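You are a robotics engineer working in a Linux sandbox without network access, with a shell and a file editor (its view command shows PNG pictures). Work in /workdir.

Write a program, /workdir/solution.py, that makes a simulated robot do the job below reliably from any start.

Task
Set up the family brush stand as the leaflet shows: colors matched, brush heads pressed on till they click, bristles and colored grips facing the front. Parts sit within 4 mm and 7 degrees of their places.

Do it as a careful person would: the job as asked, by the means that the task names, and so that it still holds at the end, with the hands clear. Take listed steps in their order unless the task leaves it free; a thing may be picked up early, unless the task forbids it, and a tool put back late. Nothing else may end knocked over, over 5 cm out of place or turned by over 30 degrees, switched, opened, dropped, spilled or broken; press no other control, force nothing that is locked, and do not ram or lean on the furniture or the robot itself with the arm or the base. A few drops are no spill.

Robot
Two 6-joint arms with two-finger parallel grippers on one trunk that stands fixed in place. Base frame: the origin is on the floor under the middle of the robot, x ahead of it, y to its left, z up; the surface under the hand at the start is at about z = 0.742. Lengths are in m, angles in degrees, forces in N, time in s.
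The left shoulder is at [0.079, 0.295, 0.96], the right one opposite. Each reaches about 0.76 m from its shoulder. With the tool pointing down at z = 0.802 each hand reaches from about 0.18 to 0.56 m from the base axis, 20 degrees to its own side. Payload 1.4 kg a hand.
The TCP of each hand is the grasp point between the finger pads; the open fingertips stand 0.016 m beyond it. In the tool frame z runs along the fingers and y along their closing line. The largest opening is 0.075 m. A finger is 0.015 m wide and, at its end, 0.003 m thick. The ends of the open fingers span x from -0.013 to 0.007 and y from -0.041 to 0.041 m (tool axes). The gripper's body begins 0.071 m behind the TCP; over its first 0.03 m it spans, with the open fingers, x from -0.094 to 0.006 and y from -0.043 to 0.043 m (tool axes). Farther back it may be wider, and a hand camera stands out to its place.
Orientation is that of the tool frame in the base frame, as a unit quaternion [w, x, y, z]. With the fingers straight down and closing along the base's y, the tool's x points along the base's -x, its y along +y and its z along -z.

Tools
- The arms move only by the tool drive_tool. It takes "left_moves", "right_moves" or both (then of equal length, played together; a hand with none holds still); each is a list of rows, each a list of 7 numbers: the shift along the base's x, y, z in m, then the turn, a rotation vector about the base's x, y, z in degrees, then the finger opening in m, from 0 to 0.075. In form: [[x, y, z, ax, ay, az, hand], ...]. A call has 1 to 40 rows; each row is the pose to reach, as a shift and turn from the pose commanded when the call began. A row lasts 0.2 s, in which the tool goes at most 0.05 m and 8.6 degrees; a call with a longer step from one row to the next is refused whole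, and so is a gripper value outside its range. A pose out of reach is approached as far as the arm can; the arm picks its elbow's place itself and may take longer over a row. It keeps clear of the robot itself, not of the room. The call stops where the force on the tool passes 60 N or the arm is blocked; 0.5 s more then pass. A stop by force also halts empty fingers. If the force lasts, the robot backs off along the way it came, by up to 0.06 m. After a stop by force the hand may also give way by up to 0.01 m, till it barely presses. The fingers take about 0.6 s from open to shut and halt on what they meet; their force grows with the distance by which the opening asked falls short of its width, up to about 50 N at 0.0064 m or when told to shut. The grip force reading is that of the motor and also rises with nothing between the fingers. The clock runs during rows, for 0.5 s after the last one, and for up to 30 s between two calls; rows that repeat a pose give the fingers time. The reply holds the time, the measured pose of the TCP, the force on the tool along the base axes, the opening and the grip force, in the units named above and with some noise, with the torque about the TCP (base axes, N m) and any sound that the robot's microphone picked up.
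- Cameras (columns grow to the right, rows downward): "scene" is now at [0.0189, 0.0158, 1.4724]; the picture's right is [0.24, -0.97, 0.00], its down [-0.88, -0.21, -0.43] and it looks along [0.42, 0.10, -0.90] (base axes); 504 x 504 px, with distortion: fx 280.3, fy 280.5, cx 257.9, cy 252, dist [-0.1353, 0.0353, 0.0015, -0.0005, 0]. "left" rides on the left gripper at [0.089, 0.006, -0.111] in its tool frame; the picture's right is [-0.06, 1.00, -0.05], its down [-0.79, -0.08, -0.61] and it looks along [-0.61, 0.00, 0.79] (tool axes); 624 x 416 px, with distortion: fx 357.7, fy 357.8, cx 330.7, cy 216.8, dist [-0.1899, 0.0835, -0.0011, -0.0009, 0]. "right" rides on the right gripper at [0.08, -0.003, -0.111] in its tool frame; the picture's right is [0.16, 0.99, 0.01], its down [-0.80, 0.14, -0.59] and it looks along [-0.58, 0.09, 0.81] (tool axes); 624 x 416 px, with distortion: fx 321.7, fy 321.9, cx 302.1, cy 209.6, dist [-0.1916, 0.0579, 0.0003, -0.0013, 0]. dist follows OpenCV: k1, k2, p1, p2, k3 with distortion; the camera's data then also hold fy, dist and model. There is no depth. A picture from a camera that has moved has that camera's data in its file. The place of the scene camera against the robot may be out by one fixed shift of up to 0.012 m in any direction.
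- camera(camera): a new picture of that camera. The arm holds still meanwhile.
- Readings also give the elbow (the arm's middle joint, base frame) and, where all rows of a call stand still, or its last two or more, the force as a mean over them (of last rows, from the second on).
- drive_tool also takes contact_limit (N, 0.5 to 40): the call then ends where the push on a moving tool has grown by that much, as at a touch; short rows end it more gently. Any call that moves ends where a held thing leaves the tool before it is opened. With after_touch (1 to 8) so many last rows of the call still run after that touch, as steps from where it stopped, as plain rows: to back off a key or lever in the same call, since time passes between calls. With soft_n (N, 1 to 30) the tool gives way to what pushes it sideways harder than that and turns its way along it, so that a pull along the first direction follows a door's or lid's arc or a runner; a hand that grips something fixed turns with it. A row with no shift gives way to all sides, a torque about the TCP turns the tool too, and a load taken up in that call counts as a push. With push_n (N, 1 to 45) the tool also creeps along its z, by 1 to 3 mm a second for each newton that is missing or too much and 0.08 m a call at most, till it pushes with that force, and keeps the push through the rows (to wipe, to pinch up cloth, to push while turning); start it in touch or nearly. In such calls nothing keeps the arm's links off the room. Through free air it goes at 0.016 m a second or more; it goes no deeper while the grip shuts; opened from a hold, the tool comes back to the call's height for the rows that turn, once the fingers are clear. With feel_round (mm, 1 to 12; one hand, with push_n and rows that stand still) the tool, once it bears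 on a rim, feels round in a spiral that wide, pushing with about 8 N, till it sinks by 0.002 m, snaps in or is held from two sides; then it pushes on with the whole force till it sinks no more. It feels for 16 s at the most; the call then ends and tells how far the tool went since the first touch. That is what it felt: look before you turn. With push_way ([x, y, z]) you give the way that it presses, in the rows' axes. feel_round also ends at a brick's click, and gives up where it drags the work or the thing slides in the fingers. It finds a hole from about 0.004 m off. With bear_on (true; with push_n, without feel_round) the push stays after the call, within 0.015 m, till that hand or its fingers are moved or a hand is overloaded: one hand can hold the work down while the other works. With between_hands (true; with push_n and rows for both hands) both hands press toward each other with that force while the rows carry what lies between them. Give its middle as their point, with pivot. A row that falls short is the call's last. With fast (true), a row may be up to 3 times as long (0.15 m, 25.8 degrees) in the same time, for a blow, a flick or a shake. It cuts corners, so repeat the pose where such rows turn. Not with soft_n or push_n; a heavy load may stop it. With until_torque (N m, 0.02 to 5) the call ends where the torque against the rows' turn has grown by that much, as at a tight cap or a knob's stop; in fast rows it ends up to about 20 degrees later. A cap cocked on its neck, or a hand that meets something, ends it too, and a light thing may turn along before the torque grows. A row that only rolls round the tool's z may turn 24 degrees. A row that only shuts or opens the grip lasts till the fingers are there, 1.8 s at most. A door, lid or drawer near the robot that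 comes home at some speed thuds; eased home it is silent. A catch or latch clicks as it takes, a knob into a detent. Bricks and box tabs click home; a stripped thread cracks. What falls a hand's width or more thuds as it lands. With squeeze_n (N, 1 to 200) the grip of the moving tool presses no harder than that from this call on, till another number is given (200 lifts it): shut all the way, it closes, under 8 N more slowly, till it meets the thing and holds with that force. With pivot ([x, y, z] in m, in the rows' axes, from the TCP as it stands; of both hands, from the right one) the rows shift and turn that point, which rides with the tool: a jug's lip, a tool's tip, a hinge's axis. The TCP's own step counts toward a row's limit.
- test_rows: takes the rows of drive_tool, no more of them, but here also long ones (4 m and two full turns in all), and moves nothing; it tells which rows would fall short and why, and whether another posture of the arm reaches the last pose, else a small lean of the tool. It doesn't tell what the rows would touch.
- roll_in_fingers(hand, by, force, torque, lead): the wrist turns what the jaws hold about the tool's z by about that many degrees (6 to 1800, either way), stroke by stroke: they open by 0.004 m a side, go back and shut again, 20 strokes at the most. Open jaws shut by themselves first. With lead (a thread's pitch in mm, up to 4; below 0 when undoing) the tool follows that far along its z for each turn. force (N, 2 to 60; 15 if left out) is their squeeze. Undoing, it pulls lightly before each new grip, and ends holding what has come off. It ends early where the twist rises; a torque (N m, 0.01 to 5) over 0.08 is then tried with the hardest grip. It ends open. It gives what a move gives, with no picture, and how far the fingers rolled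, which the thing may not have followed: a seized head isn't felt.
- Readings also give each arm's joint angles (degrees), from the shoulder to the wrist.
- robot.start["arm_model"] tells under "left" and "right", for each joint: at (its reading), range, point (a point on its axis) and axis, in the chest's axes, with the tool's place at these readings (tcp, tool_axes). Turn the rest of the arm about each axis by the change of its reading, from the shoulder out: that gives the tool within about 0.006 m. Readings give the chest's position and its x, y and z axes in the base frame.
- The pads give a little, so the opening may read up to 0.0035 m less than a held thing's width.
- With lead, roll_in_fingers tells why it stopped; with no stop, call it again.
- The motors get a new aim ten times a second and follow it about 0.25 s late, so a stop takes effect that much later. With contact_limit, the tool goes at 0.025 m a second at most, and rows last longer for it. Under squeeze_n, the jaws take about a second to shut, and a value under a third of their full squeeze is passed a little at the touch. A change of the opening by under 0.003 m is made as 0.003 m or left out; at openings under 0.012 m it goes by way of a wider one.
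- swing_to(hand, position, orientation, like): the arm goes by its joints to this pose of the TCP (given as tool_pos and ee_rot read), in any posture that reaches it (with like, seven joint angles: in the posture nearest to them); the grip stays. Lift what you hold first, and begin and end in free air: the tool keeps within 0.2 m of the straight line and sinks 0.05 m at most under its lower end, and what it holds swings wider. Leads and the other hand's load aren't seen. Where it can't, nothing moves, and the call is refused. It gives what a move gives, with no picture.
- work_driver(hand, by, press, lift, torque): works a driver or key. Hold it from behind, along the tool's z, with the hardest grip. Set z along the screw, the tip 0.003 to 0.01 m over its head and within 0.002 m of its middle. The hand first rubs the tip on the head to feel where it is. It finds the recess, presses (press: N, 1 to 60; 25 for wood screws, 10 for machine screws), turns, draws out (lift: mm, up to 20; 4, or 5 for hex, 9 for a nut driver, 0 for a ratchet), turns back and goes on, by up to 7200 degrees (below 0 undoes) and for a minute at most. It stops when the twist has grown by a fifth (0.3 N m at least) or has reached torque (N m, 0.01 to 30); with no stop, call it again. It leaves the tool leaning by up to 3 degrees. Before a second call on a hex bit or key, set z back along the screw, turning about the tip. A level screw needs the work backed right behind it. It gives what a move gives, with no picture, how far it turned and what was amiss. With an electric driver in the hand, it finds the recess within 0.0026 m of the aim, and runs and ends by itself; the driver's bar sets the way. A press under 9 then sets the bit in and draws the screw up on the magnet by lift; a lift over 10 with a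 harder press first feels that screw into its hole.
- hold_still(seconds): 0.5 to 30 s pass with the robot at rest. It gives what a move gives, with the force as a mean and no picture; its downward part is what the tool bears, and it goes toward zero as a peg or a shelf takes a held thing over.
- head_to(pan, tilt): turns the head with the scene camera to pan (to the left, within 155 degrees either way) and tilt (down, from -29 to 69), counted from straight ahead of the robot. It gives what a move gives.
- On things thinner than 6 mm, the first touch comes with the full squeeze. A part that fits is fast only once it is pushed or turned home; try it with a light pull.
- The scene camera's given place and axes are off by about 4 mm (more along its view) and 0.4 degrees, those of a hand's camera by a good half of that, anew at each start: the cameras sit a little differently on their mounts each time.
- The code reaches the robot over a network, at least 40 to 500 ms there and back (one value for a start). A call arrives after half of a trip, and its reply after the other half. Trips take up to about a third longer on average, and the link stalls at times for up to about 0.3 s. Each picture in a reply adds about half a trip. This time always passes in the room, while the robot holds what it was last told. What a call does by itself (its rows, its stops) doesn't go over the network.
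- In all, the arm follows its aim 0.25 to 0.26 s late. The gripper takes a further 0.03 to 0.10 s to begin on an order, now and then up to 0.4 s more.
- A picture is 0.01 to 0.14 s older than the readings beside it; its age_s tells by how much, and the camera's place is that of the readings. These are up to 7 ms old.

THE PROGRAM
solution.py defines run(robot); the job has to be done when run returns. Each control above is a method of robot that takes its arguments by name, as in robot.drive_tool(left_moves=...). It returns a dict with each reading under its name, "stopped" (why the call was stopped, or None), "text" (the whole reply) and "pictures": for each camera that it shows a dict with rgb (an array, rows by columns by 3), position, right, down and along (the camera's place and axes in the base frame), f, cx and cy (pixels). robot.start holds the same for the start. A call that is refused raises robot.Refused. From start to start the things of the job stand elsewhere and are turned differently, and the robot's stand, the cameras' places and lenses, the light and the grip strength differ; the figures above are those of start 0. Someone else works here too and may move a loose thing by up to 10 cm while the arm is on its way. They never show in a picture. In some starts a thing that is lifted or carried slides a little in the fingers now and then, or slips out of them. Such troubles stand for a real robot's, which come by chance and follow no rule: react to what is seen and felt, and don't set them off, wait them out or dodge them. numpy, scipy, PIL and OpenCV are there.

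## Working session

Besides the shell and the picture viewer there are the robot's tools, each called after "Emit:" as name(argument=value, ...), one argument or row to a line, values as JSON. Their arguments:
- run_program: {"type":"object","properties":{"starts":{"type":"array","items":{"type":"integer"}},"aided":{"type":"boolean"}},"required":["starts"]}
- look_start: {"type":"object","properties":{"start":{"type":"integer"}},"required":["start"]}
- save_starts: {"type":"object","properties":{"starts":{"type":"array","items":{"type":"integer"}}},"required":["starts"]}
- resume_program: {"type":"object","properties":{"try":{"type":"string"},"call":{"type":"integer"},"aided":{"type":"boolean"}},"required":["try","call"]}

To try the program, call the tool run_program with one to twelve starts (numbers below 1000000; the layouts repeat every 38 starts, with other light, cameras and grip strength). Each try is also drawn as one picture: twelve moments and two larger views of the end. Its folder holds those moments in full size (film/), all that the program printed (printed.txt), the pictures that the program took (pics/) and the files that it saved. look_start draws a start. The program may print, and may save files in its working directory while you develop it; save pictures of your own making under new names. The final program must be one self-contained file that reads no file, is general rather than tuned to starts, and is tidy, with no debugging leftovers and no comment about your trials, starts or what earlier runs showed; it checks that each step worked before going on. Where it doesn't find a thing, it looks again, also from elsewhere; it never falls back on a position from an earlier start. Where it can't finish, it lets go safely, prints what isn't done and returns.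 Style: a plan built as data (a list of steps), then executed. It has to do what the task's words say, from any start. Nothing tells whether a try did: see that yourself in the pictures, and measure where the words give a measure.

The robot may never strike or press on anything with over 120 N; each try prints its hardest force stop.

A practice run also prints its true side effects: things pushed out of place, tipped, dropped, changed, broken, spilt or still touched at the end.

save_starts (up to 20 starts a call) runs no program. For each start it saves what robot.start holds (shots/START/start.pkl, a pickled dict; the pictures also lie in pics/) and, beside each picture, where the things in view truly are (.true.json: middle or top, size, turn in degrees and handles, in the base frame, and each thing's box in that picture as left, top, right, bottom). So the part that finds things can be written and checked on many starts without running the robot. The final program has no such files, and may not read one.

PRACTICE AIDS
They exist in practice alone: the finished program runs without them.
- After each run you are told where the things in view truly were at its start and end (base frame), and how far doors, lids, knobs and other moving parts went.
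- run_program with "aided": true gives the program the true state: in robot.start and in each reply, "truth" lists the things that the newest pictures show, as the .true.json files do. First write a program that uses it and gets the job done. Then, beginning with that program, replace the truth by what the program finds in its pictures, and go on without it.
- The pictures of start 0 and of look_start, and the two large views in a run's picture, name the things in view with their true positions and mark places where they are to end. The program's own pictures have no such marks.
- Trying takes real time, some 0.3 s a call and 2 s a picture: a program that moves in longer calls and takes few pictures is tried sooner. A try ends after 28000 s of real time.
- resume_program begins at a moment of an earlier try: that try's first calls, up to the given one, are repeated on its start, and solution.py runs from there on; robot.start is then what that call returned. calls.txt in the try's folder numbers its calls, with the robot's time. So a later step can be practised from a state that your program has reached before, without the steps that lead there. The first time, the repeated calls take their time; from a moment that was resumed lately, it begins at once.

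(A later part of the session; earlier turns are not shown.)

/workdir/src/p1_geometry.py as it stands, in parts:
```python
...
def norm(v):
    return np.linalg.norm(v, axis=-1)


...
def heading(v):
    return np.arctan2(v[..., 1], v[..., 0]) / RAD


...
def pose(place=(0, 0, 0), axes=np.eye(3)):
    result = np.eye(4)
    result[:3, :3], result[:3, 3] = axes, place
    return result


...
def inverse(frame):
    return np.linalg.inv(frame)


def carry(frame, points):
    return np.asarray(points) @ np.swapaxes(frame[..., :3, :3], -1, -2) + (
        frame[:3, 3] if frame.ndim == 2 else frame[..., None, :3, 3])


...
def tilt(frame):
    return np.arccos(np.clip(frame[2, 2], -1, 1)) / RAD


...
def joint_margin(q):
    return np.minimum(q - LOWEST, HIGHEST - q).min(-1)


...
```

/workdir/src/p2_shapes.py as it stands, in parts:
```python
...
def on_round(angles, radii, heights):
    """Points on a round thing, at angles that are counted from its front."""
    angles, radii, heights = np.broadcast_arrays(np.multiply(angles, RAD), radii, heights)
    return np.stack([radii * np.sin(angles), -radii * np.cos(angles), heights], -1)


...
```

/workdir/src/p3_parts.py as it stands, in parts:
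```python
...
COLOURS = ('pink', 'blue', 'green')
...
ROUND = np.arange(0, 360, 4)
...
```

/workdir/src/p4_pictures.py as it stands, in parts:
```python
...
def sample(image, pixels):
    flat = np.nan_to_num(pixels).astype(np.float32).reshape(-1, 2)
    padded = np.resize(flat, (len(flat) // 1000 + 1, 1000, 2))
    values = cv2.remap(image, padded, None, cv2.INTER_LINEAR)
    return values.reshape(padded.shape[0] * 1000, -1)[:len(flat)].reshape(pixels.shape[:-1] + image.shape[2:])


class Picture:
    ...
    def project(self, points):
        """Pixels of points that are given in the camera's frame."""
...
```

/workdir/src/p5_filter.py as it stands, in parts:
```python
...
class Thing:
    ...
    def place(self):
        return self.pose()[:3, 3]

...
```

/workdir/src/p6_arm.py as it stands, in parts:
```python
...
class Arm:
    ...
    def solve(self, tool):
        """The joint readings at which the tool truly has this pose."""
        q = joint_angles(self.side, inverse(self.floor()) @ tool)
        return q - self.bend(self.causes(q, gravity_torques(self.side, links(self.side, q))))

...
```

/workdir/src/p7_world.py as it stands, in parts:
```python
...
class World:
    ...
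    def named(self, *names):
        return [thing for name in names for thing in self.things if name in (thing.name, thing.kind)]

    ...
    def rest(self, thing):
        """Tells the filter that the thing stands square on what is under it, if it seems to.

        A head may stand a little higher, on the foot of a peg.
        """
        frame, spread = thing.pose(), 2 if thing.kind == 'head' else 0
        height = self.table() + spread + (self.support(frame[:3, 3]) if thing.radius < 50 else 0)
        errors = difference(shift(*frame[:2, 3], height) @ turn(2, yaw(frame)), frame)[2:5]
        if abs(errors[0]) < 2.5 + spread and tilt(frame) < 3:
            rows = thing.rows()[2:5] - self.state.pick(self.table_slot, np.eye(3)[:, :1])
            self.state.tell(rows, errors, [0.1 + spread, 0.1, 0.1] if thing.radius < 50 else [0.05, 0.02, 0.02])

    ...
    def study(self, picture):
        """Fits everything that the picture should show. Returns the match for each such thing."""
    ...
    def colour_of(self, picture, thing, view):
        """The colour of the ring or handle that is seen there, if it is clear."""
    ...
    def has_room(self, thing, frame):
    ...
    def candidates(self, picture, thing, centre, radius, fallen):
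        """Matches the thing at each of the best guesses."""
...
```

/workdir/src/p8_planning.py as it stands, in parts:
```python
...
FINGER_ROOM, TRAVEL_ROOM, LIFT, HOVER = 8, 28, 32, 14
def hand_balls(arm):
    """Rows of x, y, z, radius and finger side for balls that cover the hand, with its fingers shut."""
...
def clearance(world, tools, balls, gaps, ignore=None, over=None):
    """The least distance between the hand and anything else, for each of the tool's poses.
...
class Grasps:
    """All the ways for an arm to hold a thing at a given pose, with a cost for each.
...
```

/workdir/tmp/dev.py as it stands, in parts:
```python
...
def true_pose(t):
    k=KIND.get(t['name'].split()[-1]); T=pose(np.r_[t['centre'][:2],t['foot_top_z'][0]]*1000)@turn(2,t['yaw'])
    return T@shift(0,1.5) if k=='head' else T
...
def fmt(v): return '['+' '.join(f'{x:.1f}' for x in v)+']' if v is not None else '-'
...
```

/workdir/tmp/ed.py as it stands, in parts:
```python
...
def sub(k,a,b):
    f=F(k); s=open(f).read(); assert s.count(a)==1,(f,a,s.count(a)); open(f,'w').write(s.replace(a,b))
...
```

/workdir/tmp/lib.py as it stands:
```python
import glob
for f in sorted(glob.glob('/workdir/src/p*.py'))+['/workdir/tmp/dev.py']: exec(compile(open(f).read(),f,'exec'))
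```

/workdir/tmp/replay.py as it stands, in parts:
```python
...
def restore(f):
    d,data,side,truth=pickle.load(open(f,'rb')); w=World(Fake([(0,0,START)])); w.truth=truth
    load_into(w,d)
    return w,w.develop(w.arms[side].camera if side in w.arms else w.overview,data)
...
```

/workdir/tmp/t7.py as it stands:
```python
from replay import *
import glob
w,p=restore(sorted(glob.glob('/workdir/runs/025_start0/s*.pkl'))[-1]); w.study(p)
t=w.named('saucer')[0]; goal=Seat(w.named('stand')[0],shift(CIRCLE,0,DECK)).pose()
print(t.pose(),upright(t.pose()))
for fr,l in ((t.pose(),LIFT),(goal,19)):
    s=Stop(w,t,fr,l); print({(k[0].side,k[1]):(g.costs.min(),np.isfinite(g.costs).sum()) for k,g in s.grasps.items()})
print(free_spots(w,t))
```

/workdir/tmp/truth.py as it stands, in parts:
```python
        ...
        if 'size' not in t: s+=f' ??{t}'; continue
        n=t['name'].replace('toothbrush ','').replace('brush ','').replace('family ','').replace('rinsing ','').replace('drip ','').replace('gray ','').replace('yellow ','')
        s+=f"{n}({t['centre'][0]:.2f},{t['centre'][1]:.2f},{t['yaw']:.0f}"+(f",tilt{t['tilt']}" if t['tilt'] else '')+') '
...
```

```bash
cd /workdir/tmp && cat >> t7.py <<'E'
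for x in w.things: print(x.name,x.known,fmt(x.place()),x.seen,x.missed,tilt(x.pose()))
arm=w.arms['right']; g=Grasps(w,arm,t,t.pose(),LIFT); tools=t.pose()@g.grasps[:,2,0]; balls=hand_balls(arm); tips = (balls[:, 2] > -5) & (balls[:, 4] != 0)
print(joint_margin(arm.solve(tools)))
gaps=np.full(len(tools),72.)
print(clearance(w,tools,balls[~tips],gaps,t))
for l in (0,8,16): print(clearance(w,tools,balls[tips],gaps-l,t,t.place()[2]+5.5))
E
python3 t7.py | tail -32; grep -h SURVEY ../runs/025_*/out.txt
```

```text
 [  -1.      0.01   -0.   -183.93]
 [  -0.      0.      1.    750.75]
 [   0.      0.      0.      1.  ]] True
{('left', False): (np.float64(inf), np.int64(0)), ('right', False): (np.float64(inf), np.int64(0))}
{('left', False): (np.float64(1.2215481613692252), np.int64(202)), ('right', False): (np.float64(1.1948544473415854), np.int64(221))}
[array([290.  ,  25.  , 746.74]), array([290.  , 100.  , 746.74]), array([290.  , 175.  , 746.74]), array([350.  , -20.  , 746.74]), array([350.  ,  55.  , 746.74]), array([350.  , 130.  , 746.74]), array([350.  , 205.  , 746.74]), array([ 335.  , -125.  ,  750.74]), array([ 335.  , -200.  ,  750.74])]
leaflet True [639.4 119.5 749.5] 0 0 1.1649530332322593
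stand True [472.6 107.4 747.1] 11 0 0.07436834511646048
tray True [393.1 -185.2 751.0] 6 0 0.7591473186919435
tray True [342.5 369.6 749.5] 5 0 0.2981778624246066
cup True [301.9 348.3 750.7] 5 0 0.030703643909826363
floss True [473.3 67.9 772.9] 14 0 0.2695461911504543
saucer True [326.0 -183.9 750.7] 5 0 0.007746215840632437
head True [472.2 -172.1 751.8] 4 0 0.03480937596763035
head True [465.6 -256.1 752.1] 4 0 0.04430280309837676
head True [473.7 -113.3 751.5] 4 0 0.044745081424367554
pink handle True [400.7 437.1 750.7] 3 0 0.05663432325934157
pink ring True [410.1 -155.6 750.7] 3 0 0.0089673731219003
blue handle True [407.5 377.0 750.8] 4 0 0.01679012688417046
blue ring True [449.4 -219.8 750.7] 3 0 0.007304525686898632
green handle True [414.1 316.9 750.8] 4 0 0.08038790812355168
green ring True [404.1 -220.5 750.8] 3 0 0.014249982349965483
[  8.06  15.74  23.39  31.    38.55  44.67  44.72  44.76  44.81  44.85  44.88  44.92  44.95  44.97  44.98  44.98  44.98  44.97  44.95  44.92  44.89  44.85  44.81  44.77  44.72  44.68  38.65  31.09  23.48  15.82   8.12
   0.39  -7.35 -15.11 -22.88 -30.65 -38.42 -46.18 -53.95 -61.71 -53.92 -46.16 -38.4  -30.65 -22.89 -15.13  -7.39   0.35]
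[19.35 19.31 19.27 19.24 19.22 19.21 19.21 19.21 19.23 19.26 19.29 19.33 19.38 19.43 19.49 19.56 19.63 19.62 19.55 19.49 19.43 19.37 19.33 19.29 19.25 19.23 19.21 19.21 19.21 19.22 19.24 19.27 19.31 19.36 19.41 19.47
 19.53 19.59 19.66 19.73 19.8  19.8  19.73 19.66 19.59 19.52 19.46 19.4 ]
[-3.7  -3.74 -3.77 -3.79 -3.81 -3.81 -3.81 -3.8  -3.78 -3.75 -3.72 -3.68 -3.63 -3.57 -3.52 -3.45 -3.39 -3.4  -3.46 -3.52 -3.58 -3.63 -3.68 -3.72 -3.76 -3.78 -3.8  -3.81 -3.81 -3.81 -3.79 -3.77 -3.74 -3.7  -3.65 -3.6
 -3.55 -3.49 -3.42 -3.36 -3.29 -3.3  -3.37 -3.43 -3.49 -3.55 -3.61 -3.66]
[-3.66 -3.69 -3.72 -3.74 -3.75 -3.76 -3.76 -3.75 -3.73 -3.71 -3.68 -3.64 -3.6  -3.55 -3.5  -3.44 -3.39 -3.39 -3.45 -3.51 -3.56 -3.6  -3.65 -3.68 -3.71 -3.74 -3.75 -3.76 -3.76 -3.75 -3.74 -3.72 -3.69 -3.65 -3.61 -3.57
 -3.52 -3.46 -3.41 -3.35 -3.29 -3.3  -3.35 -3.41 -3.47 -3.52 -3.57 -3.62]
[-3.61 -3.64 -3.67 -3.69 -3.7  -3.71 -3.71 -3.7  -3.69 -3.66 -3.64 -3.61 -3.57 -3.53 -3.48 -3.43 -3.38 -3.39 -3.44 -3.49 -3.53 -3.57 -3.61 -3.64 -3.67 -3.69 -3.7  -3.71 -3.71 -3.7  -3.69 -3.67 -3.64 -3.61 -3.57 -3.53
 -3.49 -3.44 -3.39 -3.34 -3.29 -3.29 -3.34 -3.4  -3.45 -3.49 -3.54 -3.58]
SURVEY 29 leaflet0- stand4[-7.5 3.6 4.5 0.5] tray6[-6.0 2.1 8.7 0.6] tray5[-9.8 3.7 7.3 0.5] cup5[-10.2 2.4 4.0 0.0] floss4[-10.9 4.3 4.3 0.1] saucer5[-6.2 1.4 3.8 0.0] head4[-5.5 2.1 5.6 3.1] head4[-5.2 1.5 5.9 2.8] head4[-6.0 2.9 5.3 -0.4] pinkhandle3[-9.6 4.4 4.2 1.8] pinkring3[-6.1 1.7 4.3 0.0] bluehandle4[-9.7 4.1 4.3 -1.2] bluering3[-5.8 1.4 4.4 0.0] greenhandle4[-8.9 2.9 4.3 0.2] greenring3[-6.2 1.8 4.4 0.0]
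SURVEY 62 leaflet0- stand10[-0.2 -1.5 4.7 -0.1] tray16[-2.3 -3.1 8.0 0.1] tray7[0.9 -1.9 6.9 0.2] cup7[-0.1 -1.4 4.5 0.0] floss6[0.4 -1.1 4.7 -0.3] saucer10[-2.0 -1.6 4.2 0.0] head7[-2.5 -2.1 5.1 1.4] head8[-1.5 -2.2 5.1 0.6] head8[-1.5 -1.8 5.1 5.0] pinkhandle5[0.0 -0.9 4.7 -1.7] pinkring4[-2.0 -2.4 4.7 0.0] bluehandle6[0.3 -1.4 4.7 0.1] bluering3[-1.8 -1.9 4.7 0.0] greenhandle2[0.0 -1.8 4.7 -2.7] greenring5[-2.4 -1.7 4.8 0.0]
SURVEY 44 leaflet0- stand5[5.3 -1.8 1.4 0.2] tray7[5.4 -1.8 2.5 -0.1] tray9[4.6 0.3 2.5 -0.2] cup12[3.3 0.1 1.8 0.0] floss11[4.2 0.4 2.4 0.5] saucer6[5.0 -3.1 1.9 0.0] head6[4.7 -3.4 2.3 3.7] head5[4.9 -3.4 2.2 6.2] head2[5.2 -2.6 2.4 0.7] pinkhandle10[4.4 -0.8 2.4 -1.5] pinkring3[4.6 -3.4 2.5 0.0] bluehandle9[3.9 0.2 2.3 1.3] bluering6[4.5 -3.3 2.5 0.0] greenhandle6[4.6 -1.4 2.6 -2.2] greenring6[3.9 -2.6 2.6 0.0]
SURVEY 58 leaflet0- stand12[-0.8 -2.6 2.3 -0.2] tray12[-2.7 -3.6 4.8 -0.6] tray14[0.9 -1.9 4.5 -0.4] cup12[-0.2 -1.5 2.3 0.0] floss12[0.3 -1.0 2.3 0.2] saucer6[-3.4 -4.4 1.9 0.0] head6[-3.8 -4.8 2.2 -0.3] head6[-2.9 -4.6 2.3 10.7] head6[-4.0 -4.6 2.6 51.9] pinkhandle4[-0.7 -1.9 2.3 -0.8] pinkring2[-4.4 -3.4 2.4 0.0] bluehandle9[1.3 -1.4 2.3 0.0] bluering6[-3.5 -5.0 2.4 0.0] greenhandle10[0.3 -1.8 2.3 4.1] greenring5[-4.7 -4.2 2.5 0.0]
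SURVEY 27 leaflet0- stand4[1.1 -1.5 2.6 -0.7] tray5[0.6 -1.5 5.7 -0.7] tray5[3.5 -1.4 5.2 0.2] cup5[2.0 0.1 2.4 0.0] floss5[2.5 -0.0 2.7 -0.4] saucer4[-0.6 -1.5 2.2 0.0] head4[-1.6 -2.8 3.4 -0.9] head4[-0.7 -2.7 3.2 2.3] head3[-1.2 -2.7 3.3 4.8] pinkhandle4[2.7 -0.4 2.6 -1.6] pinkring4[-1.3 -2.0 2.7 0.0] bluehandle4[2.8 -1.3 2.6 29.3] bluering4[-1.2 -1.8 2.7 0.0] greenhandle3[2.1 -1.2 2.6 0.1] greenring3[-1.5 -1.6 2.7 0.0]
SURVEY 27 leaflet0- stand3[-5.5 -0.8 3.2 -0.2] tray5[-2.2 -1.2 6.0 0.4] tray5[-6.0 0.9 6.8 -0.2] cup5[-5.6 0.6 3.6 0.0] floss3[-5.6 1.7 3.8 -0.0] saucer4[-3.7 -1.9 3.3 0.0] head4[-4.6 -1.7 4.0 -0.0] head3[-3.9 -1.1 3.9 2.0] head4[-3.5 -1.2 4.1 5.8] pinkhandle4[-5.4 0.4 3.8 7.0] pinkring3[-3.1 -1.6 3.9 0.0] bluehandle3[-6.0 0.8 3.8 -1.2] bluering4[-4.4 -2.2 3.9 0.0] greenhandle5[-5.9 0.9 3.8 -0.9] greenring4[-3.3 -1.1 3.9 0.0]
SURVEY 70 leaflet0- stand17[-2.2 0.3 -0.3 -0.3] tray19[-2.3 -0.6 5.8 -0.5] tray0- cup2[-1.1 1.4 -1.9 0.0] floss2[-3.9 1.9 1.3 -0.2] saucer12[-1.8 -0.8 0.8 0.0] head9[-1.7 -0.2 2.1 -8.6] head9[-1.9 -0.4 2.2 -3.4] head10[-1.4 0.2 1.6 -0.6] pinkhandle3[0.2 2.4 -2.7 -0.5] pinkring8[-1.6 -1.9 1.4 0.0] bluehandle3[-0.3 1.2 -2.6 -0.7] bluering5[-2.0 -0.6 1.3 0.0] greenhandle2[-0.0 2.0 -2.7 42.1] greenring7[-2.6 -0.7 1.4 0.0]
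```

```bash
cd /workdir/tmp && cat ed.py && cat > e.py <<'E'
from ed import *
sub(7,"""        if abs(errors[0]) < 2.5 + spread and tilt(frame) < 3:""","""        if thing.radius > 50 or abs(errors[0]) < 2.5 + spread and tilt(frame) < 3:""")
E
python3 e.py; cd ../runs; for s in 6 1 5; do echo == $s; sed -n '1,/SURVEY/p' 025_start$s/out.txt | cut -c1-150 | head -50; done
```

```text
import glob
def F(k): return glob.glob(f'/workdir/src/p{k}_*.py')[0] if not str(k).endswith('.py') else '/workdir/'+k
def sub(k,a,b):
    f=F(k); s=open(f).read(); assert s.count(a)==1,(f,a,s.count(a)); open(f,'w').write(s.replace(a,b))
def between(k,a,b,new):
    f=F(k); s=open(f).read(); assert s.count(a)==1,(f,a,s.count(a)); i=s.index(a); j=s.index(b,i+1) if b else len(s); open(f,'w').write(s[:i]+new+s[j:])
== 6
   found 4 leaflet 2.26 [651.8 99.1 750.1] -
   found 4 stand 1.98 [448.5 133.1 746.0] [10.1 9.2 6.0 0.0]
   found 4 tray 1.50 [366.5 -171.7 758.7] [6.5 9.4 10.3 -0.3]
   found 4 tray 1.22 [346.7 413.8 753.5] [4.6 7.8 9.1 0.6]
    6 l  
    8 l  
   found 8 cup 2.08 [292.7 357.6 749.8] [-0.3 5.6 5.6 0.0]
   found 8 floss 2.22 [255.6 428.2 749.8] [-1.4 5.2 5.8 0.9]
   found 8 pink handle 2.15 [404.5 422.1 749.9] [-1.5 7.2 5.9 1.2]
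   found 8 blue handle 1.86 [394.5 481.2 750.0] [-3.5 6.2 6.0 11.0]
    10 l  
    12 l  
   found 12 green handle 1.80 [413.3 362.2 749.7] [-1.7 6.3 5.7 27.8]
    14 l  
    16 l  
    18 l  
    21 r  
    23 r  
    25 r  
    27 r  
    29 r  
    31 r  
    33 r  
    35 r  
   found 35 saucer 1.95 [326.8 -145.8 749.0] [2.8 2.3 4.5 0.0]
   found 35 blue ring 2.32 [383.5 -188.1 748.9] [2.5 2.9 5.0 0.0]
   found 35 green ring 2.54 [341.0 -245.3 749.0] [3.0 2.7 5.1 0.0]
   found 35 head 2.20 [426.3 -230.1 749.9] [1.8 3.1 5.6 4.8]
   found 35 head 2.19 [429.2 -185.4 750.7] [4.7 3.8 2.5 26.7]
   found 35 head 2.15 [433.5 -104.3 749.6] [1.0 2.3 5.4 -2.5]
    37 r  
    39 r  
    41 r  
    43 r  
    45 r  
    48 l  
    50 l  
    52 l  
    54 l  
    56 l  
    58 l  
    60 l  
    62 l  
    64 l  
    67 r  
    69 r  
    71 r  
    74 l  
    76 l  
    78 l  
== 1
   found 4 leaflet 2.21 [785.9 102.0 744.4] -
   found 4 stand 2.09 [571.7 156.6 738.4] [6.5 2.4 4.4 0.5]
   found 4 tray 1.91 [475.2 -170.1 749.7] [0.2 2.9 7.3 0.3]
   found 4 tray 1.55 [451.4 404.7 747.8] [0.3 -1.4 9.4 0.5]
    6 l  
    8 l  
   found 8 cup 2.40 [409.0 383.9 745.3] [1.0 -1.1 7.1 0.0]
   found 8 floss 2.54 [422.5 441.2 745.2] [1.5 -0.8 7.2 0.1]
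    10 l  
   found 10 pink handle 2.01 [505.5 473.4 744.9] [-0.5 -1.6 6.9 0.6]
   found 10 blue handle 1.58 [515.4 414.3 744.7] [0.4 -1.7 6.7 -7.2]
    12 l  
    14 l  
    16 l  
    18 l  
   found 18 green handle 1.57 [525.3 354.7 744.6] [0.3 -2.3 6.6 1.8]
    21 r  
    23 r  
    25 r  
    27 r  
    29 r  
    31 r  
    33 r  
    35 r  
   found 35 saucer 1.66 [425.6 -163.2 744.3] [-2.4 -3.2 5.8 0.0]
   found 35 pink ring 2.50 [479.4 -155.4 744.2] [-1.6 -3.4 6.3 0.0]
   found 35 blue ring 2.46 [487.5 -93.1 744.2] [-1.5 -3.1 6.3 0.0]
   found 35 green ring 2.59 [491.2 -250.5 744.1] [-1.8 -2.5 6.2 0.0]
   found 35 head 2.15 [522.7 -231.2 745.4] [-2.8 -2.7 7.2 -0.1]
   found 35 head 2.06 [541.9 -181.7 745.7] [2.5 -1.4 3.4 3.2]
   found 35 head 2.01 [548.6 -121.6 745.6] [2.1 -0.4 3.3 6.8]
    37 r  
    39 r  
    41 r  
    43 r  
    45 r  
    48 l  
    50 l  
    52 l  
    55 r  
    57 r  
    59 r  
    62 l  
SURVEY 62 leaflet0- stand10[-0.2 -1.5 4.7 -0.1] tray16[-2.3 -3.1 8.0 0.1] tray7[0.9 -1.9 6.9 0.2] cup7[-0.1 -1.4 4.5 0.0] floss6[0.4 -1.1 4.7 -0.3] sa
== 5
   found 4 leaflet 2.14 [606.3 110.2 747.5] -
   found 4 stand 2.01 [405.8 80.1 745.9] [-3.6 -0.9 3.9 -0.5]
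   found 4 tray 1.66 [363.4 -187.3 757.8] [-8.6 -1.3 7.5 -0.7]
    14 l  
    17 r  
    19 r  
    21 r  
    23 r  
    25 r  
    27 r  
    29 r  
    31 r  
   found 31 saucer 1.70 [319.7 -172.5 748.1] [-1.3 -0.5 1.6 0.0]
   found 31 pink ring 2.34 [469.8 -309.4 743.9] [-0.2 -2.4 2.0 0.0]
   found 31 blue ring 2.36 [381.6 -133.4 747.8] [-1.4 -0.4 1.9 0.0]
   found 31 green ring 2.49 [359.4 -202.9 748.2] [-2.6 -0.9 2.3 0.0]
   found 31 head 2.29 [424.5 -211.5 749.5] [-1.9 -1.1 3.3 -16.0]
   found 31 head 2.16 [439.3 -258.0 749.6] [-2.2 -1.0 3.3 -6.7]
   found 31 head 2.15 [435.5 -121.8 749.1] [2.0 2.2 -1.2 -2.2]
    33 r  
    35 r  
    37 r  
    40 l  
    42 l  
    44 l  
    47 r  
    49 r  
    51 r  
    54 l  
   found 54 cup 1.81 [234.7 342.3 748.0] [-1.4 2.0 1.3 0.0]
   found 54 blue handle 1.84 [363.9 333.7 742.7] [3.8 4.8 -3.3 -54.3]
    wide blue handle 0.29,4->1.65 [-5.6 2.7 1.5 -0.5 -6.9 6.2]
    56 l  
    58 l  
   found 58 pink handle 1.84 [329.3 448.7 743.1] [1.3 3.6 -2.9 -62.0]
   found 58 green handle 2.25 [345.3 389.4 743.2] [1.3 2.5 -2.8 47.0]
    61 r  
    63 r  
    65 r  
    68 l  
   found 68 floss 1.93 [221.1 490.8 743.2] [-1.9 -1.2 1.2 -0.4]
    wide floss 1.69,24->2.03 [3.2 -1.5 -0.9 -0.0 0.0 -0.1]
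    70 l  
SURVEY 70 leaflet0- stand17[-2.2 0.3 -0.3 -0.3] tray19[-2.3 -0.6 5.8 -0.5] tray0- cup2[-1.1 1.4 -1.9 0.0] floss2[-3.9 1.9 1.3 -0.2] saucer12[-1.8 -0.8
```

```bash
cd /workdir && cat src/p4_pictures.py src/p5_filter.py
```

```text
# ---------------------------------------------------------------- pictures

# Hue, its leeway and the least saturation of each colour.
HUES = {'pink': (346, 22, 0.22), 'blue': (222, 22, 0.33), 'green': (110, 36, 0.3), 'yellow': (46, 14, 0.5),
        'orange': (27, 14, 0.55), 'teal': (170, 65, 0.05)}


def ramp(value, edge, width):
    return np.clip((value - edge) / width + 0.5, 0, 1)


def sample(image, pixels):
    flat = np.nan_to_num(pixels).astype(np.float32).reshape(-1, 2)
    padded = np.resize(flat, (len(flat) // 1000 + 1, 1000, 2))
    values = cv2.remap(image, padded, None, cv2.INTER_LINEAR)
    return values.reshape(padded.shape[0] * 1000, -1)[:len(flat)].reshape(pixels.shape[:-1] + image.shape[2:])


class Picture:
    """One picture, with its lens and the maps that the outlines are matched against."""

    def __init__(self, data, camera):
        self.camera, self.rgb = camera, np.asarray(data['rgb'], np.float32)
        self.focal, self.centre = np.array([data['f'], data['fy']]), np.array([data['cx'], data['cy']])
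        self.distortion = np.array(data['dist'], float)
        self.size = np.array(self.rgb.shape[1::-1])
        u, _, v = np.linalg.svd(np.array([data['right'], data['down'], data['along']]).T)
        self.given = pose(np.array(data['position']) * 1000, u @ v)
        self.smooth = cv2.GaussianBlur(self.rgb, (0, 0), 0.6)
        self.linear = cv2.GaussianBlur((self.rgb / 255) ** 2.2, (0, 0), 0.6)
        self.blocked = np.zeros(self.rgb.shape[:2], np.float32)
        self.hsv = hue, saturation, value = np.moveaxis(cv2.cvtColor(self.smooth / 255, cv2.COLOR_RGB2HSV), 2, 0)
        wooden = (hue > 10) & (hue < 68) & (value > 0.5) & (saturation > 0.22) & (saturation < 0.62)
        self.wood = np.percentile(np.append(saturation[wooden], 0.4), 65)
        self.cast = np.percentile(np.append(saturation[(hue > 190) & (hue < 240) & (saturation < 0.42)], [0] * 9000), 75)
        self.maps = {}

    def project(self, points):
        """Pixels of points that are given in the camera's frame."""
        depth = np.maximum(points[..., 2], 1)
        x, y = np.clip(points[..., 0] / depth, -1.6, 1.6), np.clip(points[..., 1] / depth, -1.6, 1.6)
        k1, k2, p1, p2, k3 = self.distortion
        r = x * x + y * y
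        gain = np.maximum(1 + r * (k1 + r * (k2 + r * k3)), 0.7)
        return np.stack([x * gain + 2 * p1 * x * y + p2 * (r + 2 * x * x),
                         y * gain + 2 * p2 * x * y + p1 * (r + 2 * y * y)], -1) * self.focal + self.centre

    def shows(self, pixels):
        return ((pixels > 4) & (pixels < self.size - 5)).all(-1) & (sample(self.blocked, pixels) < 0.5)

    def paint(self, colour, blur=0):
        """How much each pixel looks like the colour, from 0 to 1."""
        if (colour, blur) not in self.maps:
            self.maps[colour, blur] = cv2.GaussianBlur(self.paint(colour), (0, 0), blur) if blur else (
                self.classify(colour) * (1 - self.blocked)).astype(np.float32)
        return self.maps[colour, blur]

    def classify(self, colour):
        if '+' in colour:
            return np.maximum(*map(self.paint, colour.split('+')))
        hue, saturation, value = self.hsv
        if colour == 'dark':
            return ramp(-value, -0.45, 0.2)
        if colour == 'white':
            return ramp(-saturation, 0.08 - self.wood, 0.12) * ramp(value, 0.5, 0.2) * (1 - self.paint('teal'))
        if colour == 'grey':
            return ramp(-saturation, -0.22, 0.1) * ramp(-value, -0.75, 0.2) * (1 - self.paint('teal'))
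        middle, leeway, least = HUES[colour]
        if colour in ('yellow', 'orange', 'blue'):
            least = max(least, 0.08 + (self.cast if colour == 'blue' else self.wood))
        return (ramp(-np.abs(wrap(hue - middle)), -leeway, leeway / 2) * ramp(saturation, least, 0.1)
                * ramp(value, 0.12, 0.08) * (ramp(-value, -0.75, 0.1) if colour == 'teal' else 1))

    def grain(self, blur):
        """Direction and clearness of the edges, as cosine and sine of twice their angle."""
        if ('grain', blur) not in self.maps:
            if blur:
                result = cv2.GaussianBlur(self.grain(0), (0, 0), blur) * (1 + blur / 3)
            else:
                gx, gy = (cv2.Sobel(self.smooth, -1, *order) / 8 for order in ((1, 0), (0, 1)))
                xx, xy, yy = (gx * gx).sum(2), (gx * gy).sum(2), (gy * gy).sum(2)
                result = np.dstack([xx - yy, 2 * xy]) * ((1 - self.blocked) / (xx + yy + 120))[..., None]
            self.maps['grain', blur] = result
        return self.maps['grain', blur]

    def across(self, image, pixels, normals, offsets):
        """Contrast along short lines that cross an outline."""
        lines = pixels[:, None] + offsets[:, None] * normals[:, None]
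        sideways = normals[:, None, ::-1] * [1, -1]
        values = sum(sample(image, lines + k * sideways) for k in (-1, 0, 1)) / 3
        return norm(values[:, 3:] - values[:, :-3]) / 1.5

    def edges(self, pixels, normals, reach):
        """How far along its normal the nearest clear edge lies from each pixel, and whether there is one."""
        rows, offsets = np.arange(len(pixels)), np.arange(-reach - 1.25, reach + 1.26, 0.5)
        contrast, middles = self.across(self.smooth, pixels, normals, offsets), offsets[1:-4] + 0.75
        inner = contrast[:, 1:-1]
        peaks = (inner >= contrast[:, :-2]) & (inner > contrast[:, 2:]) & (inner > 3.5)
        best = (peaks * np.sqrt(inner) * np.exp(-0.8 * (middles / reach) ** 2)).argmax(1)
        found = middles[best]
        fine = self.across(self.linear, pixels + found[:, None] * normals, normals, np.arange(-2.25, 2.3, 0.5))
        k = fine[:, 1:-1].argmax(1) + 1
        a, b, c = fine[rows, k - 1], fine[rows, k], fine[rows, k + 1]
        found = found + (k - 3) * 0.5 + np.clip(0.25 * (a - c) / np.minimum(a - 2 * b + c, -1e-9), -0.4, 0.4)
        return found, peaks[rows, best] & self.shows(pixels + found[:, None] * normals)


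class Outline:
    """The points of a thing's outline that a picture should show."""

    def __init__(self, picture, solids, view, screens=(), spacing=3.0, cropped=True):
        """view is the thing's pose in the camera's frame; screens are (solid, pose in that frame)."""
        self.picture, eye = picture, inverse(view)[:3, 3]
        step = max(spacing * norm(eye) / picture.focal[0], 0.6)
        parts = [solid.contour(eye, step) for solid in solids]
        rows = np.vstack(parts)
        colours = np.concatenate([[solid.colour or ''] * len(part) for solid, part in zip(solids, parts)])
        lifted = rows[:, :3] + 0.5 * rows[:, 6:9] + unit(eye - rows[:, :3])
        lifted[:, 2] = np.maximum(lifted[:, 2], np.minimum(rows[:, 2], 30) + 0.5 * (rows[:, 8] < -0.1))
        keep = np.ones(len(rows), bool)
        for solid in solids:
            if isinstance(solid, Solid):
                keep[keep] = ~solid.hides(lifted[keep], eye)
        self.whole = max(keep.sum(), 1)
        if cropped:
            keep &= picture.shows(picture.project(carry(view, rows[:, :3])))
        for solid, frame in screens:
            back = inverse(frame)
            keep[keep] = ~solid.hides(carry(back @ view, lifted[keep]), back[:3, 3])
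        self.rows, self.colours = rows[keep], np.where(rows[:, 9] > 0, colours, '')[keep]

    def __len__(self):
        return len(self.rows)

    def lay(self, view):
        """Pixels, outward normals there, and how each point moves along its normal with a twist of view."""
        points, project = carry(view, self.rows[:, :3]), self.picture.project
        pixels = project(points)
        slopes = np.stack([project(points + 0.01 * axis) - pixels for axis in np.eye(3)], -1) / 0.01
        along, outward = (np.einsum('nij,nj->ni', slopes, self.rows[:, k:k + 3] @ view[:3, :3].T) for k in (3, 6))
        normals = unit(along[:, ::-1] * [1, -1])
        normals *= np.where((normals * outward).sum(1) < 0, -1, 1)[:, None]
        pulls = np.einsum('ni,nij->nj', normals, slopes)
        return pixels, normals, np.c_[pulls, np.cross(points - view[:3, 3], pulls) * RAD]

    def scores(self, view, twists, blur, most=110):
        """How well edges and colours agree with the outline after each of the twists of view."""
        picture, few = self.picture, slice(None, None, len(self) // most + 1)
        normals, colours = self.lay(view)[1][few], self.colours[few]
        arms = self.rows[few, :3] @ view[:3, :3].T
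        turned = np.cross(twists[:, None, 3:] * RAD, arms)
        pixels = picture.project(view[:3, 3] + twists[:, None, :3] + arms + turned
                                 + np.cross(twists[:, None, 3:] * RAD, turned) / 2)
        doubled = np.c_[normals[:, 0] ** 2 - normals[:, 1] ** 2, 2 * normals[:, 0] * normals[:, 1]]
        total = (sample(picture.grain(blur), pixels) * doubled).sum((1, 2)) / len(arms)
        tints = set(colours) - {''}
        for colour in tints:
            chosen, paint = colours == colour, picture.paint(colour, blur)
            inward = normals[chosen] * (1.2 + 0.8 * blur)
            inside, outside = sample(paint, pixels[:, chosen] - inward), sample(paint, pixels[:, chosen] + inward)
            total += (inside - 0.7 * outside).sum(1) / max(chosen.sum(), 8) / len(tints)
        return total

    def search(self, view, covariance):
        """The twist of view that matches best among those that the covariance makes likely."""
        values, vectors = np.linalg.eigh(covariance)
        root = vectors * np.sqrt(np.maximum(values, 0))
        self.spread = spread = np.sqrt(((self.lay(view)[2] @ root) ** 2).sum(1).mean())
        parents, width = np.zeros((1, 6)), 1.3
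        while spread * width > 0.9:
            count = int(np.clip(250 * spread * width, 300, 2500))
            tries = parents[RANDOM.integers(len(parents), size=count)] + width * RANDOM.normal(size=(count, 6))
            tries = np.vstack([parents, tries])
            blur = max(k for k in (0, 1, 2, 4) if k <= spread * width / 4)
            merit = self.scores(view, tries @ root.T, blur) - 0.004 * (tries ** 2).sum(1)
            parents, width = tries[np.argsort(-merit)[:8]], width * 0.5
        return root @ parents[0]


# ---------------------------------------------------------------- estimation

class Filter:
    """A Kalman filter over everything that is not known exactly."""

    def __init__(self):
        self.x, self.P = np.zeros(0), np.zeros((0, 0))

    def add(self, sigmas, means=0.0):
        slots = len(self.x) + np.arange(len(sigmas))
        self.x, self.P = np.pad(self.x, (0, len(slots))), np.pad(self.P, (0, len(slots)))
        self.x[slots] = means
        self.loosen(slots, sigmas)
        return slots

    def loosen(self, slots, sigmas):
        self.P[slots, slots] += np.square(sigmas)

    def fade(self, slots, sigmas, keep=0.0):
        """Keeps only that share of what is known about the slots."""
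        self.x[slots] *= keep
        self.P[slots] *= keep
        self.P[:, slots] *= keep
        self.loosen(slots, np.multiply(sigmas, np.sqrt(1 - keep ** 2)))

    def pick(self, slots, weights=None):
        rows = np.zeros((len(slots) if weights is None else len(weights), len(self.x)))
        rows[:, slots] = np.eye(len(slots)) if weights is None else weights
        return rows

    def recast(self, slots, rows):
        """Lets the slots stand for the error of rows @ x from now on."""
        mapping = np.eye(len(self.x))
        mapping[slots] = rows
        self.x[slots], self.P = 0, mapping @ self.P @ mapping.T

    def covariance(self, rows):
        return rows @ self.P @ rows.T

    def update(self, rows, information, pull):
        """Takes in a measurement of rows @ x, given as its information matrix and vector."""
        link = self.P @ rows.T
        gain = link @ np.linalg.inv(np.eye(len(rows)) + information @ rows @ link)
        self.x = self.x + gain @ pull
        self.P = self.P - gain @ information @ link.T
        self.P = (self.P + self.P.T) / 2

    def tell(self, rows, errors, sigmas):
        weights = 1 / np.square(sigmas)
        self.update(rows, np.diag(weights), weights * errors)


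class Thing:
    """A thing of the job. Its pose is kept against its holder: a hand, another thing, or none."""

    def __init__(self, state, kind, colour=None):
        self.state, self.kind, self.colour = state, kind, colour
        self.name, self.slots = ' '.join(filter(None, (colour, kind))), state.add(np.zeros(6))
        self.set_shape(shape(kind, colour))
        self.base, self.holder, self.known, self.seen, self.missed = None, None, False, 0, 0
        self.votes, self.readings = np.zeros(len(ROUND)), 0

    def set_shape(self, solids):
        self.solids, self.bodies = solids, [solid for solid in solids if isinstance(solid, Solid)]
        corners = np.vstack([carry(solid.at, [solid.low, solid.high]) for solid in self.bodies])
        self.radius, self.height = np.abs(corners[:, :2]).max(), corners[:, 2].max()

    def put(self, frame, sigmas):
        self.base, self.holder, self.known, self.seen, self.missed = frame, None, True, 0, 0
        self.votes, self.readings = 0 * self.votes, 0
        self.state.fade(self.slots, sigmas)

    def in_hand(self):
        return isinstance(self.holder, Arm)

    def seated(self):
        return isinstance(self.holder, Thing)

    def located(self):
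        return self.known and (not self.seated() or self.holder.located())

    def pass_to(self, holder):
        """From now on the thing moves with this holder."""
        frame, rows = self.pose(), self.rows()
        if holder:
            origin = holder.pose()
            rows = both(origin).T @ (rows - lever(frame[:3, 3] - origin[:3, 3]) @ holder.rows())
            frame = inverse(origin) @ frame
        self.state.recast(self.slots, rows)
        if self.in_hand():
            self.holder.held = None
        self.base, self.holder = frame, holder
        if self.in_hand():
            holder.held = self

    def local(self):
        return nudge(self.base, self.state.x[self.slots])

    def pose(self):
        return self.holder.pose() @ self.local() if self.holder else self.local()

    def rows(self):
        """How the pose changes with the filter's state."""
        if not self.holder:
            return self.state.pick(self.slots)
        tool = self.holder.pose()
        return (self.state.pick(self.slots, both(tool))
                + lever(tool[:3, :3] @ self.local()[:3, 3]) @ self.holder.rows())

    def place(self):
        return self.pose()[:3, 3]

    def middle(self):
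        return carry(self.pose(), self.height / 2 * UP)

    def turn_row(self):
        return self.pose()[:3, 2] @ self.rows()[None, 3:]

    def doubt(self):
        """How uncertain the thing's turn about its own axis is."""
        return np.sqrt(self.state.covariance(self.turn_row())[0, 0])

    def loosen(self, sigmas):
        """Allows for a move of that size along and about its holder's axes."""
        self.state.loosen(self.slots, sigmas)

    def face(self, angle, sigma):
        """Turns the thing's frame about its axis, and forgets what was known of its turn."""
        self.base = self.base @ turn(2, angle)
        axis = np.r_[0, 0, 0, 100 * self.local()[:3, 2]]
        self.state.P[np.ix_(self.slots, self.slots)] += np.outer(axis, axis)
        self.state.tell(self.turn_row(), [0], [sigma])


class Camera:
    """A camera on a hand, or the scene camera if arm is None."""

    def __init__(self, state, name, data, arm=None):
        self.state, self.name, self.arm = state, name, arm
        given = Picture(data, self).given
        self.mount = inverse(arm.read) @ given if arm else given
        self.floor = np.array([5e-4, 5e-4, 4e-3, 0.15, 0.15, 0.15]) * (1 if arm else 3)
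        self.slots = state.add([1.8, 1.8, 2.4, 0.2, 0.2, 0.2] if arm else [8, 8, 8, 0.6, 0.6, 0.6])
        self.shake = [0.15, 0.15, 0.15, 0.04, 0.04, 0.04] if arm else [1, 1, 1, 0.1, 0.1, 0.1]
        self.jitter, self.finger_views = state.add(self.shake), 0

    def receive(self, data):
        picture = Picture(data, self)
        self.state.fade(self.jitter, self.shake)
        if self.arm:
            self.arm.note(picture.given @ inverse(self.mount))
        else:
            self.mount = picture.given
        return picture

    def block_fingers(self, picture):
        for corners in self.finger_pieces():
            pixels = picture.project(carry(inverse(self.local()), corners))
            cv2.fillConvexPoly(picture.blocked, cv2.convexHull(np.round(pixels).astype(np.int32)), 1)
        picture.blocked, picture.maps = cv2.dilate(picture.blocked, np.ones((5, 5))), {}

    def finger_pieces(self):
        half = self.arm.gap / 2
        for side in (1, -1):
            for piece in zip(FINGER, FINGER[1:]):
                yield np.array([(x, side * (half + y), z) for z, back, thick in piece
                                for x in (FINGER_FRONT, back) for y in (0, thick)])
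        yield np.array([(x, y, z) for x in (8, -90) for y in (-half - 24, half + 24, 42, -42) for z in (-69, -95)])

    def local(self):
        return nudge(self.mount, self.state.x[self.slots])

    def pose(self):
        frame = self.arm.pose() @ self.local() if self.arm else self.local()
        return frame @ nudge(np.eye(4), self.state.x[self.jitter])

    def rows(self):
        shaken = self.state.pick(self.jitter, both(self.pose()))
        if not self.arm:
            return shaken + self.state.pick(self.slots)
        tool = self.arm.pose()
        return (shaken + self.state.pick(self.slots, both(tool))
                + lever(tool[:3, :3] @ self.local()[:3, 3]) @ self.arm.rows())

    def view(self, thing):
        """The thing's pose in this camera's frame, and how it changes with the filter's state."""
        eye, frame = self.pose(), thing.pose()
        return inverse(eye) @ frame, both(eye).T @ (thing.rows() - lever(frame[:3, 3] - eye[:3, 3]) @ self.rows())


class Match:
    """The fit of a thing's outline to a picture, starting from a view with a covariance.

    least is the merit that a good fit needs, or a pair of them: after a narrow and after a wide search.
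    """

    def __init__(self, picture, solids, view, covariance, screens, least):
        self.start, self.view, self.good = view, view, False
        self.quality = self.surprise = self.score = self.share = self.merit = 0.0
        outline = Outline(picture, solids, view, screens)
        self.count = len(outline)
        if self.count < 14:
            return
        distance = norm(view[:3, 3])
        floor = picture.camera.floor * np.r_[[distance] * 3, 1, 1, 1]
        swell = np.hypot(0.2, 0.06 * picture.focal[0] / distance)
        twist = outline.search(view, covariance + np.diag(floor ** 2))
        least = np.interp(outline.spread, [1.5, 5], np.broadcast_to(least, 2))
        for reach in (3, 2, 1.5):
            if reach > 1.5:
                outline = Outline(picture, solids, nudge(view, twist), screens)
            if len(outline) < 14:
                return
            pixels, normals, slopes = outline.lay(nudge(view, twist))
            offsets, found = picture.edges(pixels, normals, reach)
            wanted = offsets + slopes @ twist
            for _ in range(4):
                errors = wanted - slopes @ twist
                weights = found / (1 + (errors / (0.3 * reach)) ** 2) ** 1.5 / (0.1 + 0.002 * len(outline))
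                # All edges of one outline may lie a little too far out or in together.
                common = slopes.T @ weights / (weights.sum() + 1 / swell ** 2)
                information = slopes.T @ (weights[:, None] * (slopes - common))
                softening = np.linalg.inv(np.eye(6) + information * floor ** 2)
                self.information = softening @ information
                self.pull = softening @ (slopes - common).T @ (weights * wanted)
                scaled = np.linalg.solve(np.eye(6) + self.information @ covariance, self.pull)
                twist = covariance @ scaled + floor ** 2 * scaled
        self.view, self.surprise, self.count = nudge(view, twist), twist @ scaled, len(outline)
        self.quality = np.mean(found & (np.abs(wanted - slopes @ twist) < 0.7))
        self.score = outline.scores(self.view, np.zeros((1, 6)), 0)[0]
        self.outline, self.share, self.merit = outline, len(outline) / outline.whole, self.score + self.quality
        self.good = bool(self.quality > 0.42 and self.merit > least and self.surprise < 30)
```

```bash
cd /workdir/tmp && cat > t2.py <<'E'
from replay import *
ims=[]; run,name=sys.argv[1:3]
for n in map(int,sys.argv[3:]):
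    w,p=restore(f'/workdir/runs/{run}/s{n:03d}.pkl'); w.study(p)
    t=w.named(name)[0]; t.known=False; x=[x for x in w.truth if x['name'].replace('toothbrush ','')==name]
    if not x: continue
    c=true_pose(x[0])[:3,3]+[2,2,4]; eye=p.camera.pose(); ms=list(w.candidates(p,t,c,220,False))
    print(n,[(round(norm((eye@m.view)[:3,3]-c)),round(m.quality,2),round(m.score,2),round(m.share,2),m.count,w.colour_of(p,t,m.view),w.has_room(t,eye@m.view)) for m in ms if m.merit>1.2])
    u=p.project(carry(inverse(eye),c)); ims.append(cv2.resize(cv2.getRectSubPix(p.rgb[...,::-1].astype(np.uint8),(60,60),tuple(map(float,u)))[::-1,::-1],(240,240),interpolation=2))
cv2.imwrite('a.png',np.hstack(ims))
E
python3 t2.py 025_start6 'pink ring' 35 37 39 41 43 45 | sed 's/np.float64//g'
```

```text
35 [(1, (0.89), (0.82), (0.8), 37, None, True), (140, (0.95), (0.85), (0.8), 40, 'green', True), (82, (0.97), (0.82), (0.81), 38, 'blue', True)]
37 [(1, (0.94), (0.85), (0.77), 34, None, True), (1, (0.94), (0.85), (0.77), 34, None, True)]
39 [(2, (0.94), (0.78), (0.75), 36, None, True)]
41 [(3, (0.38), (0.98), (0.8), 45, 'pink', True)]
43 [(5, (0.23), (1.0), (0.79), 52, 'pink', True)]
45 [(1, (0.92), (0.85), (0.76), 39, None, True)]
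```

View /workdir/tmp/a.png

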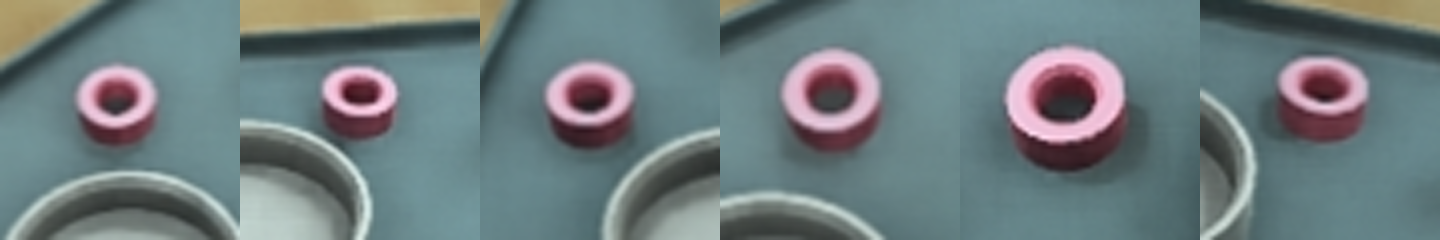

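```bash
cd /workdir/tmp && ls ../shots | wc -l && cat > t3.py <<'E'
from replay import *
import glob,os
for d in sorted(glob.glob('/workdir/runs/02[345]_*')):
    R={}
    for f in sorted(glob.glob(d+'/s0[0-4]*.pkl')):
        try: w,p=restore(f)
        except Exception as e: continue
        if p.camera.name!='right': continue
        rings=[t for t in w.named('ring') if t.known]
        if not rings: continue
        ms=w.study(p)
        for t in rings:
            if t in ms and ms[t].good:
                v=ms[t].view; top=p.project(carry(v,on_round(ROUND[::8],7.3,8.2))); e=inverse(v)[:3,3]; side=p.project(carry(v,on_round(heading(e)+90+np.arange(-40,41,10),9,4)))
                R.setdefault(t.colour,[]).append([np.median(sample(np.ascontiguousarray(p.hsv[k] if k else (p.hsv[0]-40)%360+40),u)) for u in (top,side) for k in range(3)]+[p.cast])
    print(d[-12:],*[f"{c} {np.round(np.median(R[c],0)*[1,100,100,1,100,100,100]).astype(int)}" for c in COLOURS if c in R])
E
python3 t3.py
```

```text
38
s/023_start0 pink [340  25  87 350  50  33  19] blue [218  57  75 220  74  26  18] green [118  45  72 127  59  23  18]
s/023_start9 pink [339  32  97 354  55  50  15] blue [216  54  83 218  69  30  15] green [107  47  78 115  55  22  15]
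s/024_start0 pink [339  23  83 349  48  34  18] blue [218  57  73 220  73  28  18] green [118  45  69 127  61  23  18]
/024_start13 pink [318  28  86 327  44  44  34] green [132  47  65 137  56  29  33]
s/024_start2 pink [338  28  72 354  53  39  25] blue [216  53  93 222  73  24  25] green [118  43  76 100  55  25  25]
/024_start26 pink [334  24  99 344  43  46  26] blue [215  59  91 217  72  26  26] green [114  47  80 188  30  36  27]
s/024_start3 pink [352  32  93 348  48  58   0] blue [204  46  70 211  63  29   0] green [97 53 76 92 67 28  0]
s/024_start9 pink [339  32  97 354  55  49  15] blue [216  53  83 218  68  30  15] green [107  47  78 115  57  22  15]
s/025_start0 pink [340  25  88 349  49  33  19] blue [219  59  74 220  75  27  19] green [118  46  70 127  61  23  19]
s/025_start1 pink [352  33  91 355  57  35   2] blue [219  44  69 224  62  24   2] green [102  45  57 109  57  19   2]
/025_start13 pink [319  28  89 328  46  41  33] blue [219  60  78 221  76  32  33] green [132  46  70 139  59  27  33]
s/025_start2 pink [337  27  95 356  53  39  25] blue [215  53  92 222  73  26  25] green [117  42  79 100  55  24  25]
/025_start26 pink [324  19  98 342  42  44  26] blue [214  58  95 217  70  27  26] green [117  48  86 147  44  36  26]
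s/025_start4 pink [342  28  98 344  43  34   0] blue [216  49  71 216  64  28   0] green [112  43  73 118  49  27   0]
s/025_start5 pink [347  32  82 356  51  49   0] blue [214  53  70 216  65  29   0] green [112  47  68 117  55  25   0]
s/025_start6 blue [213  61  82 216  74  33   0] green [117  51  76 122  59  25   0]
```

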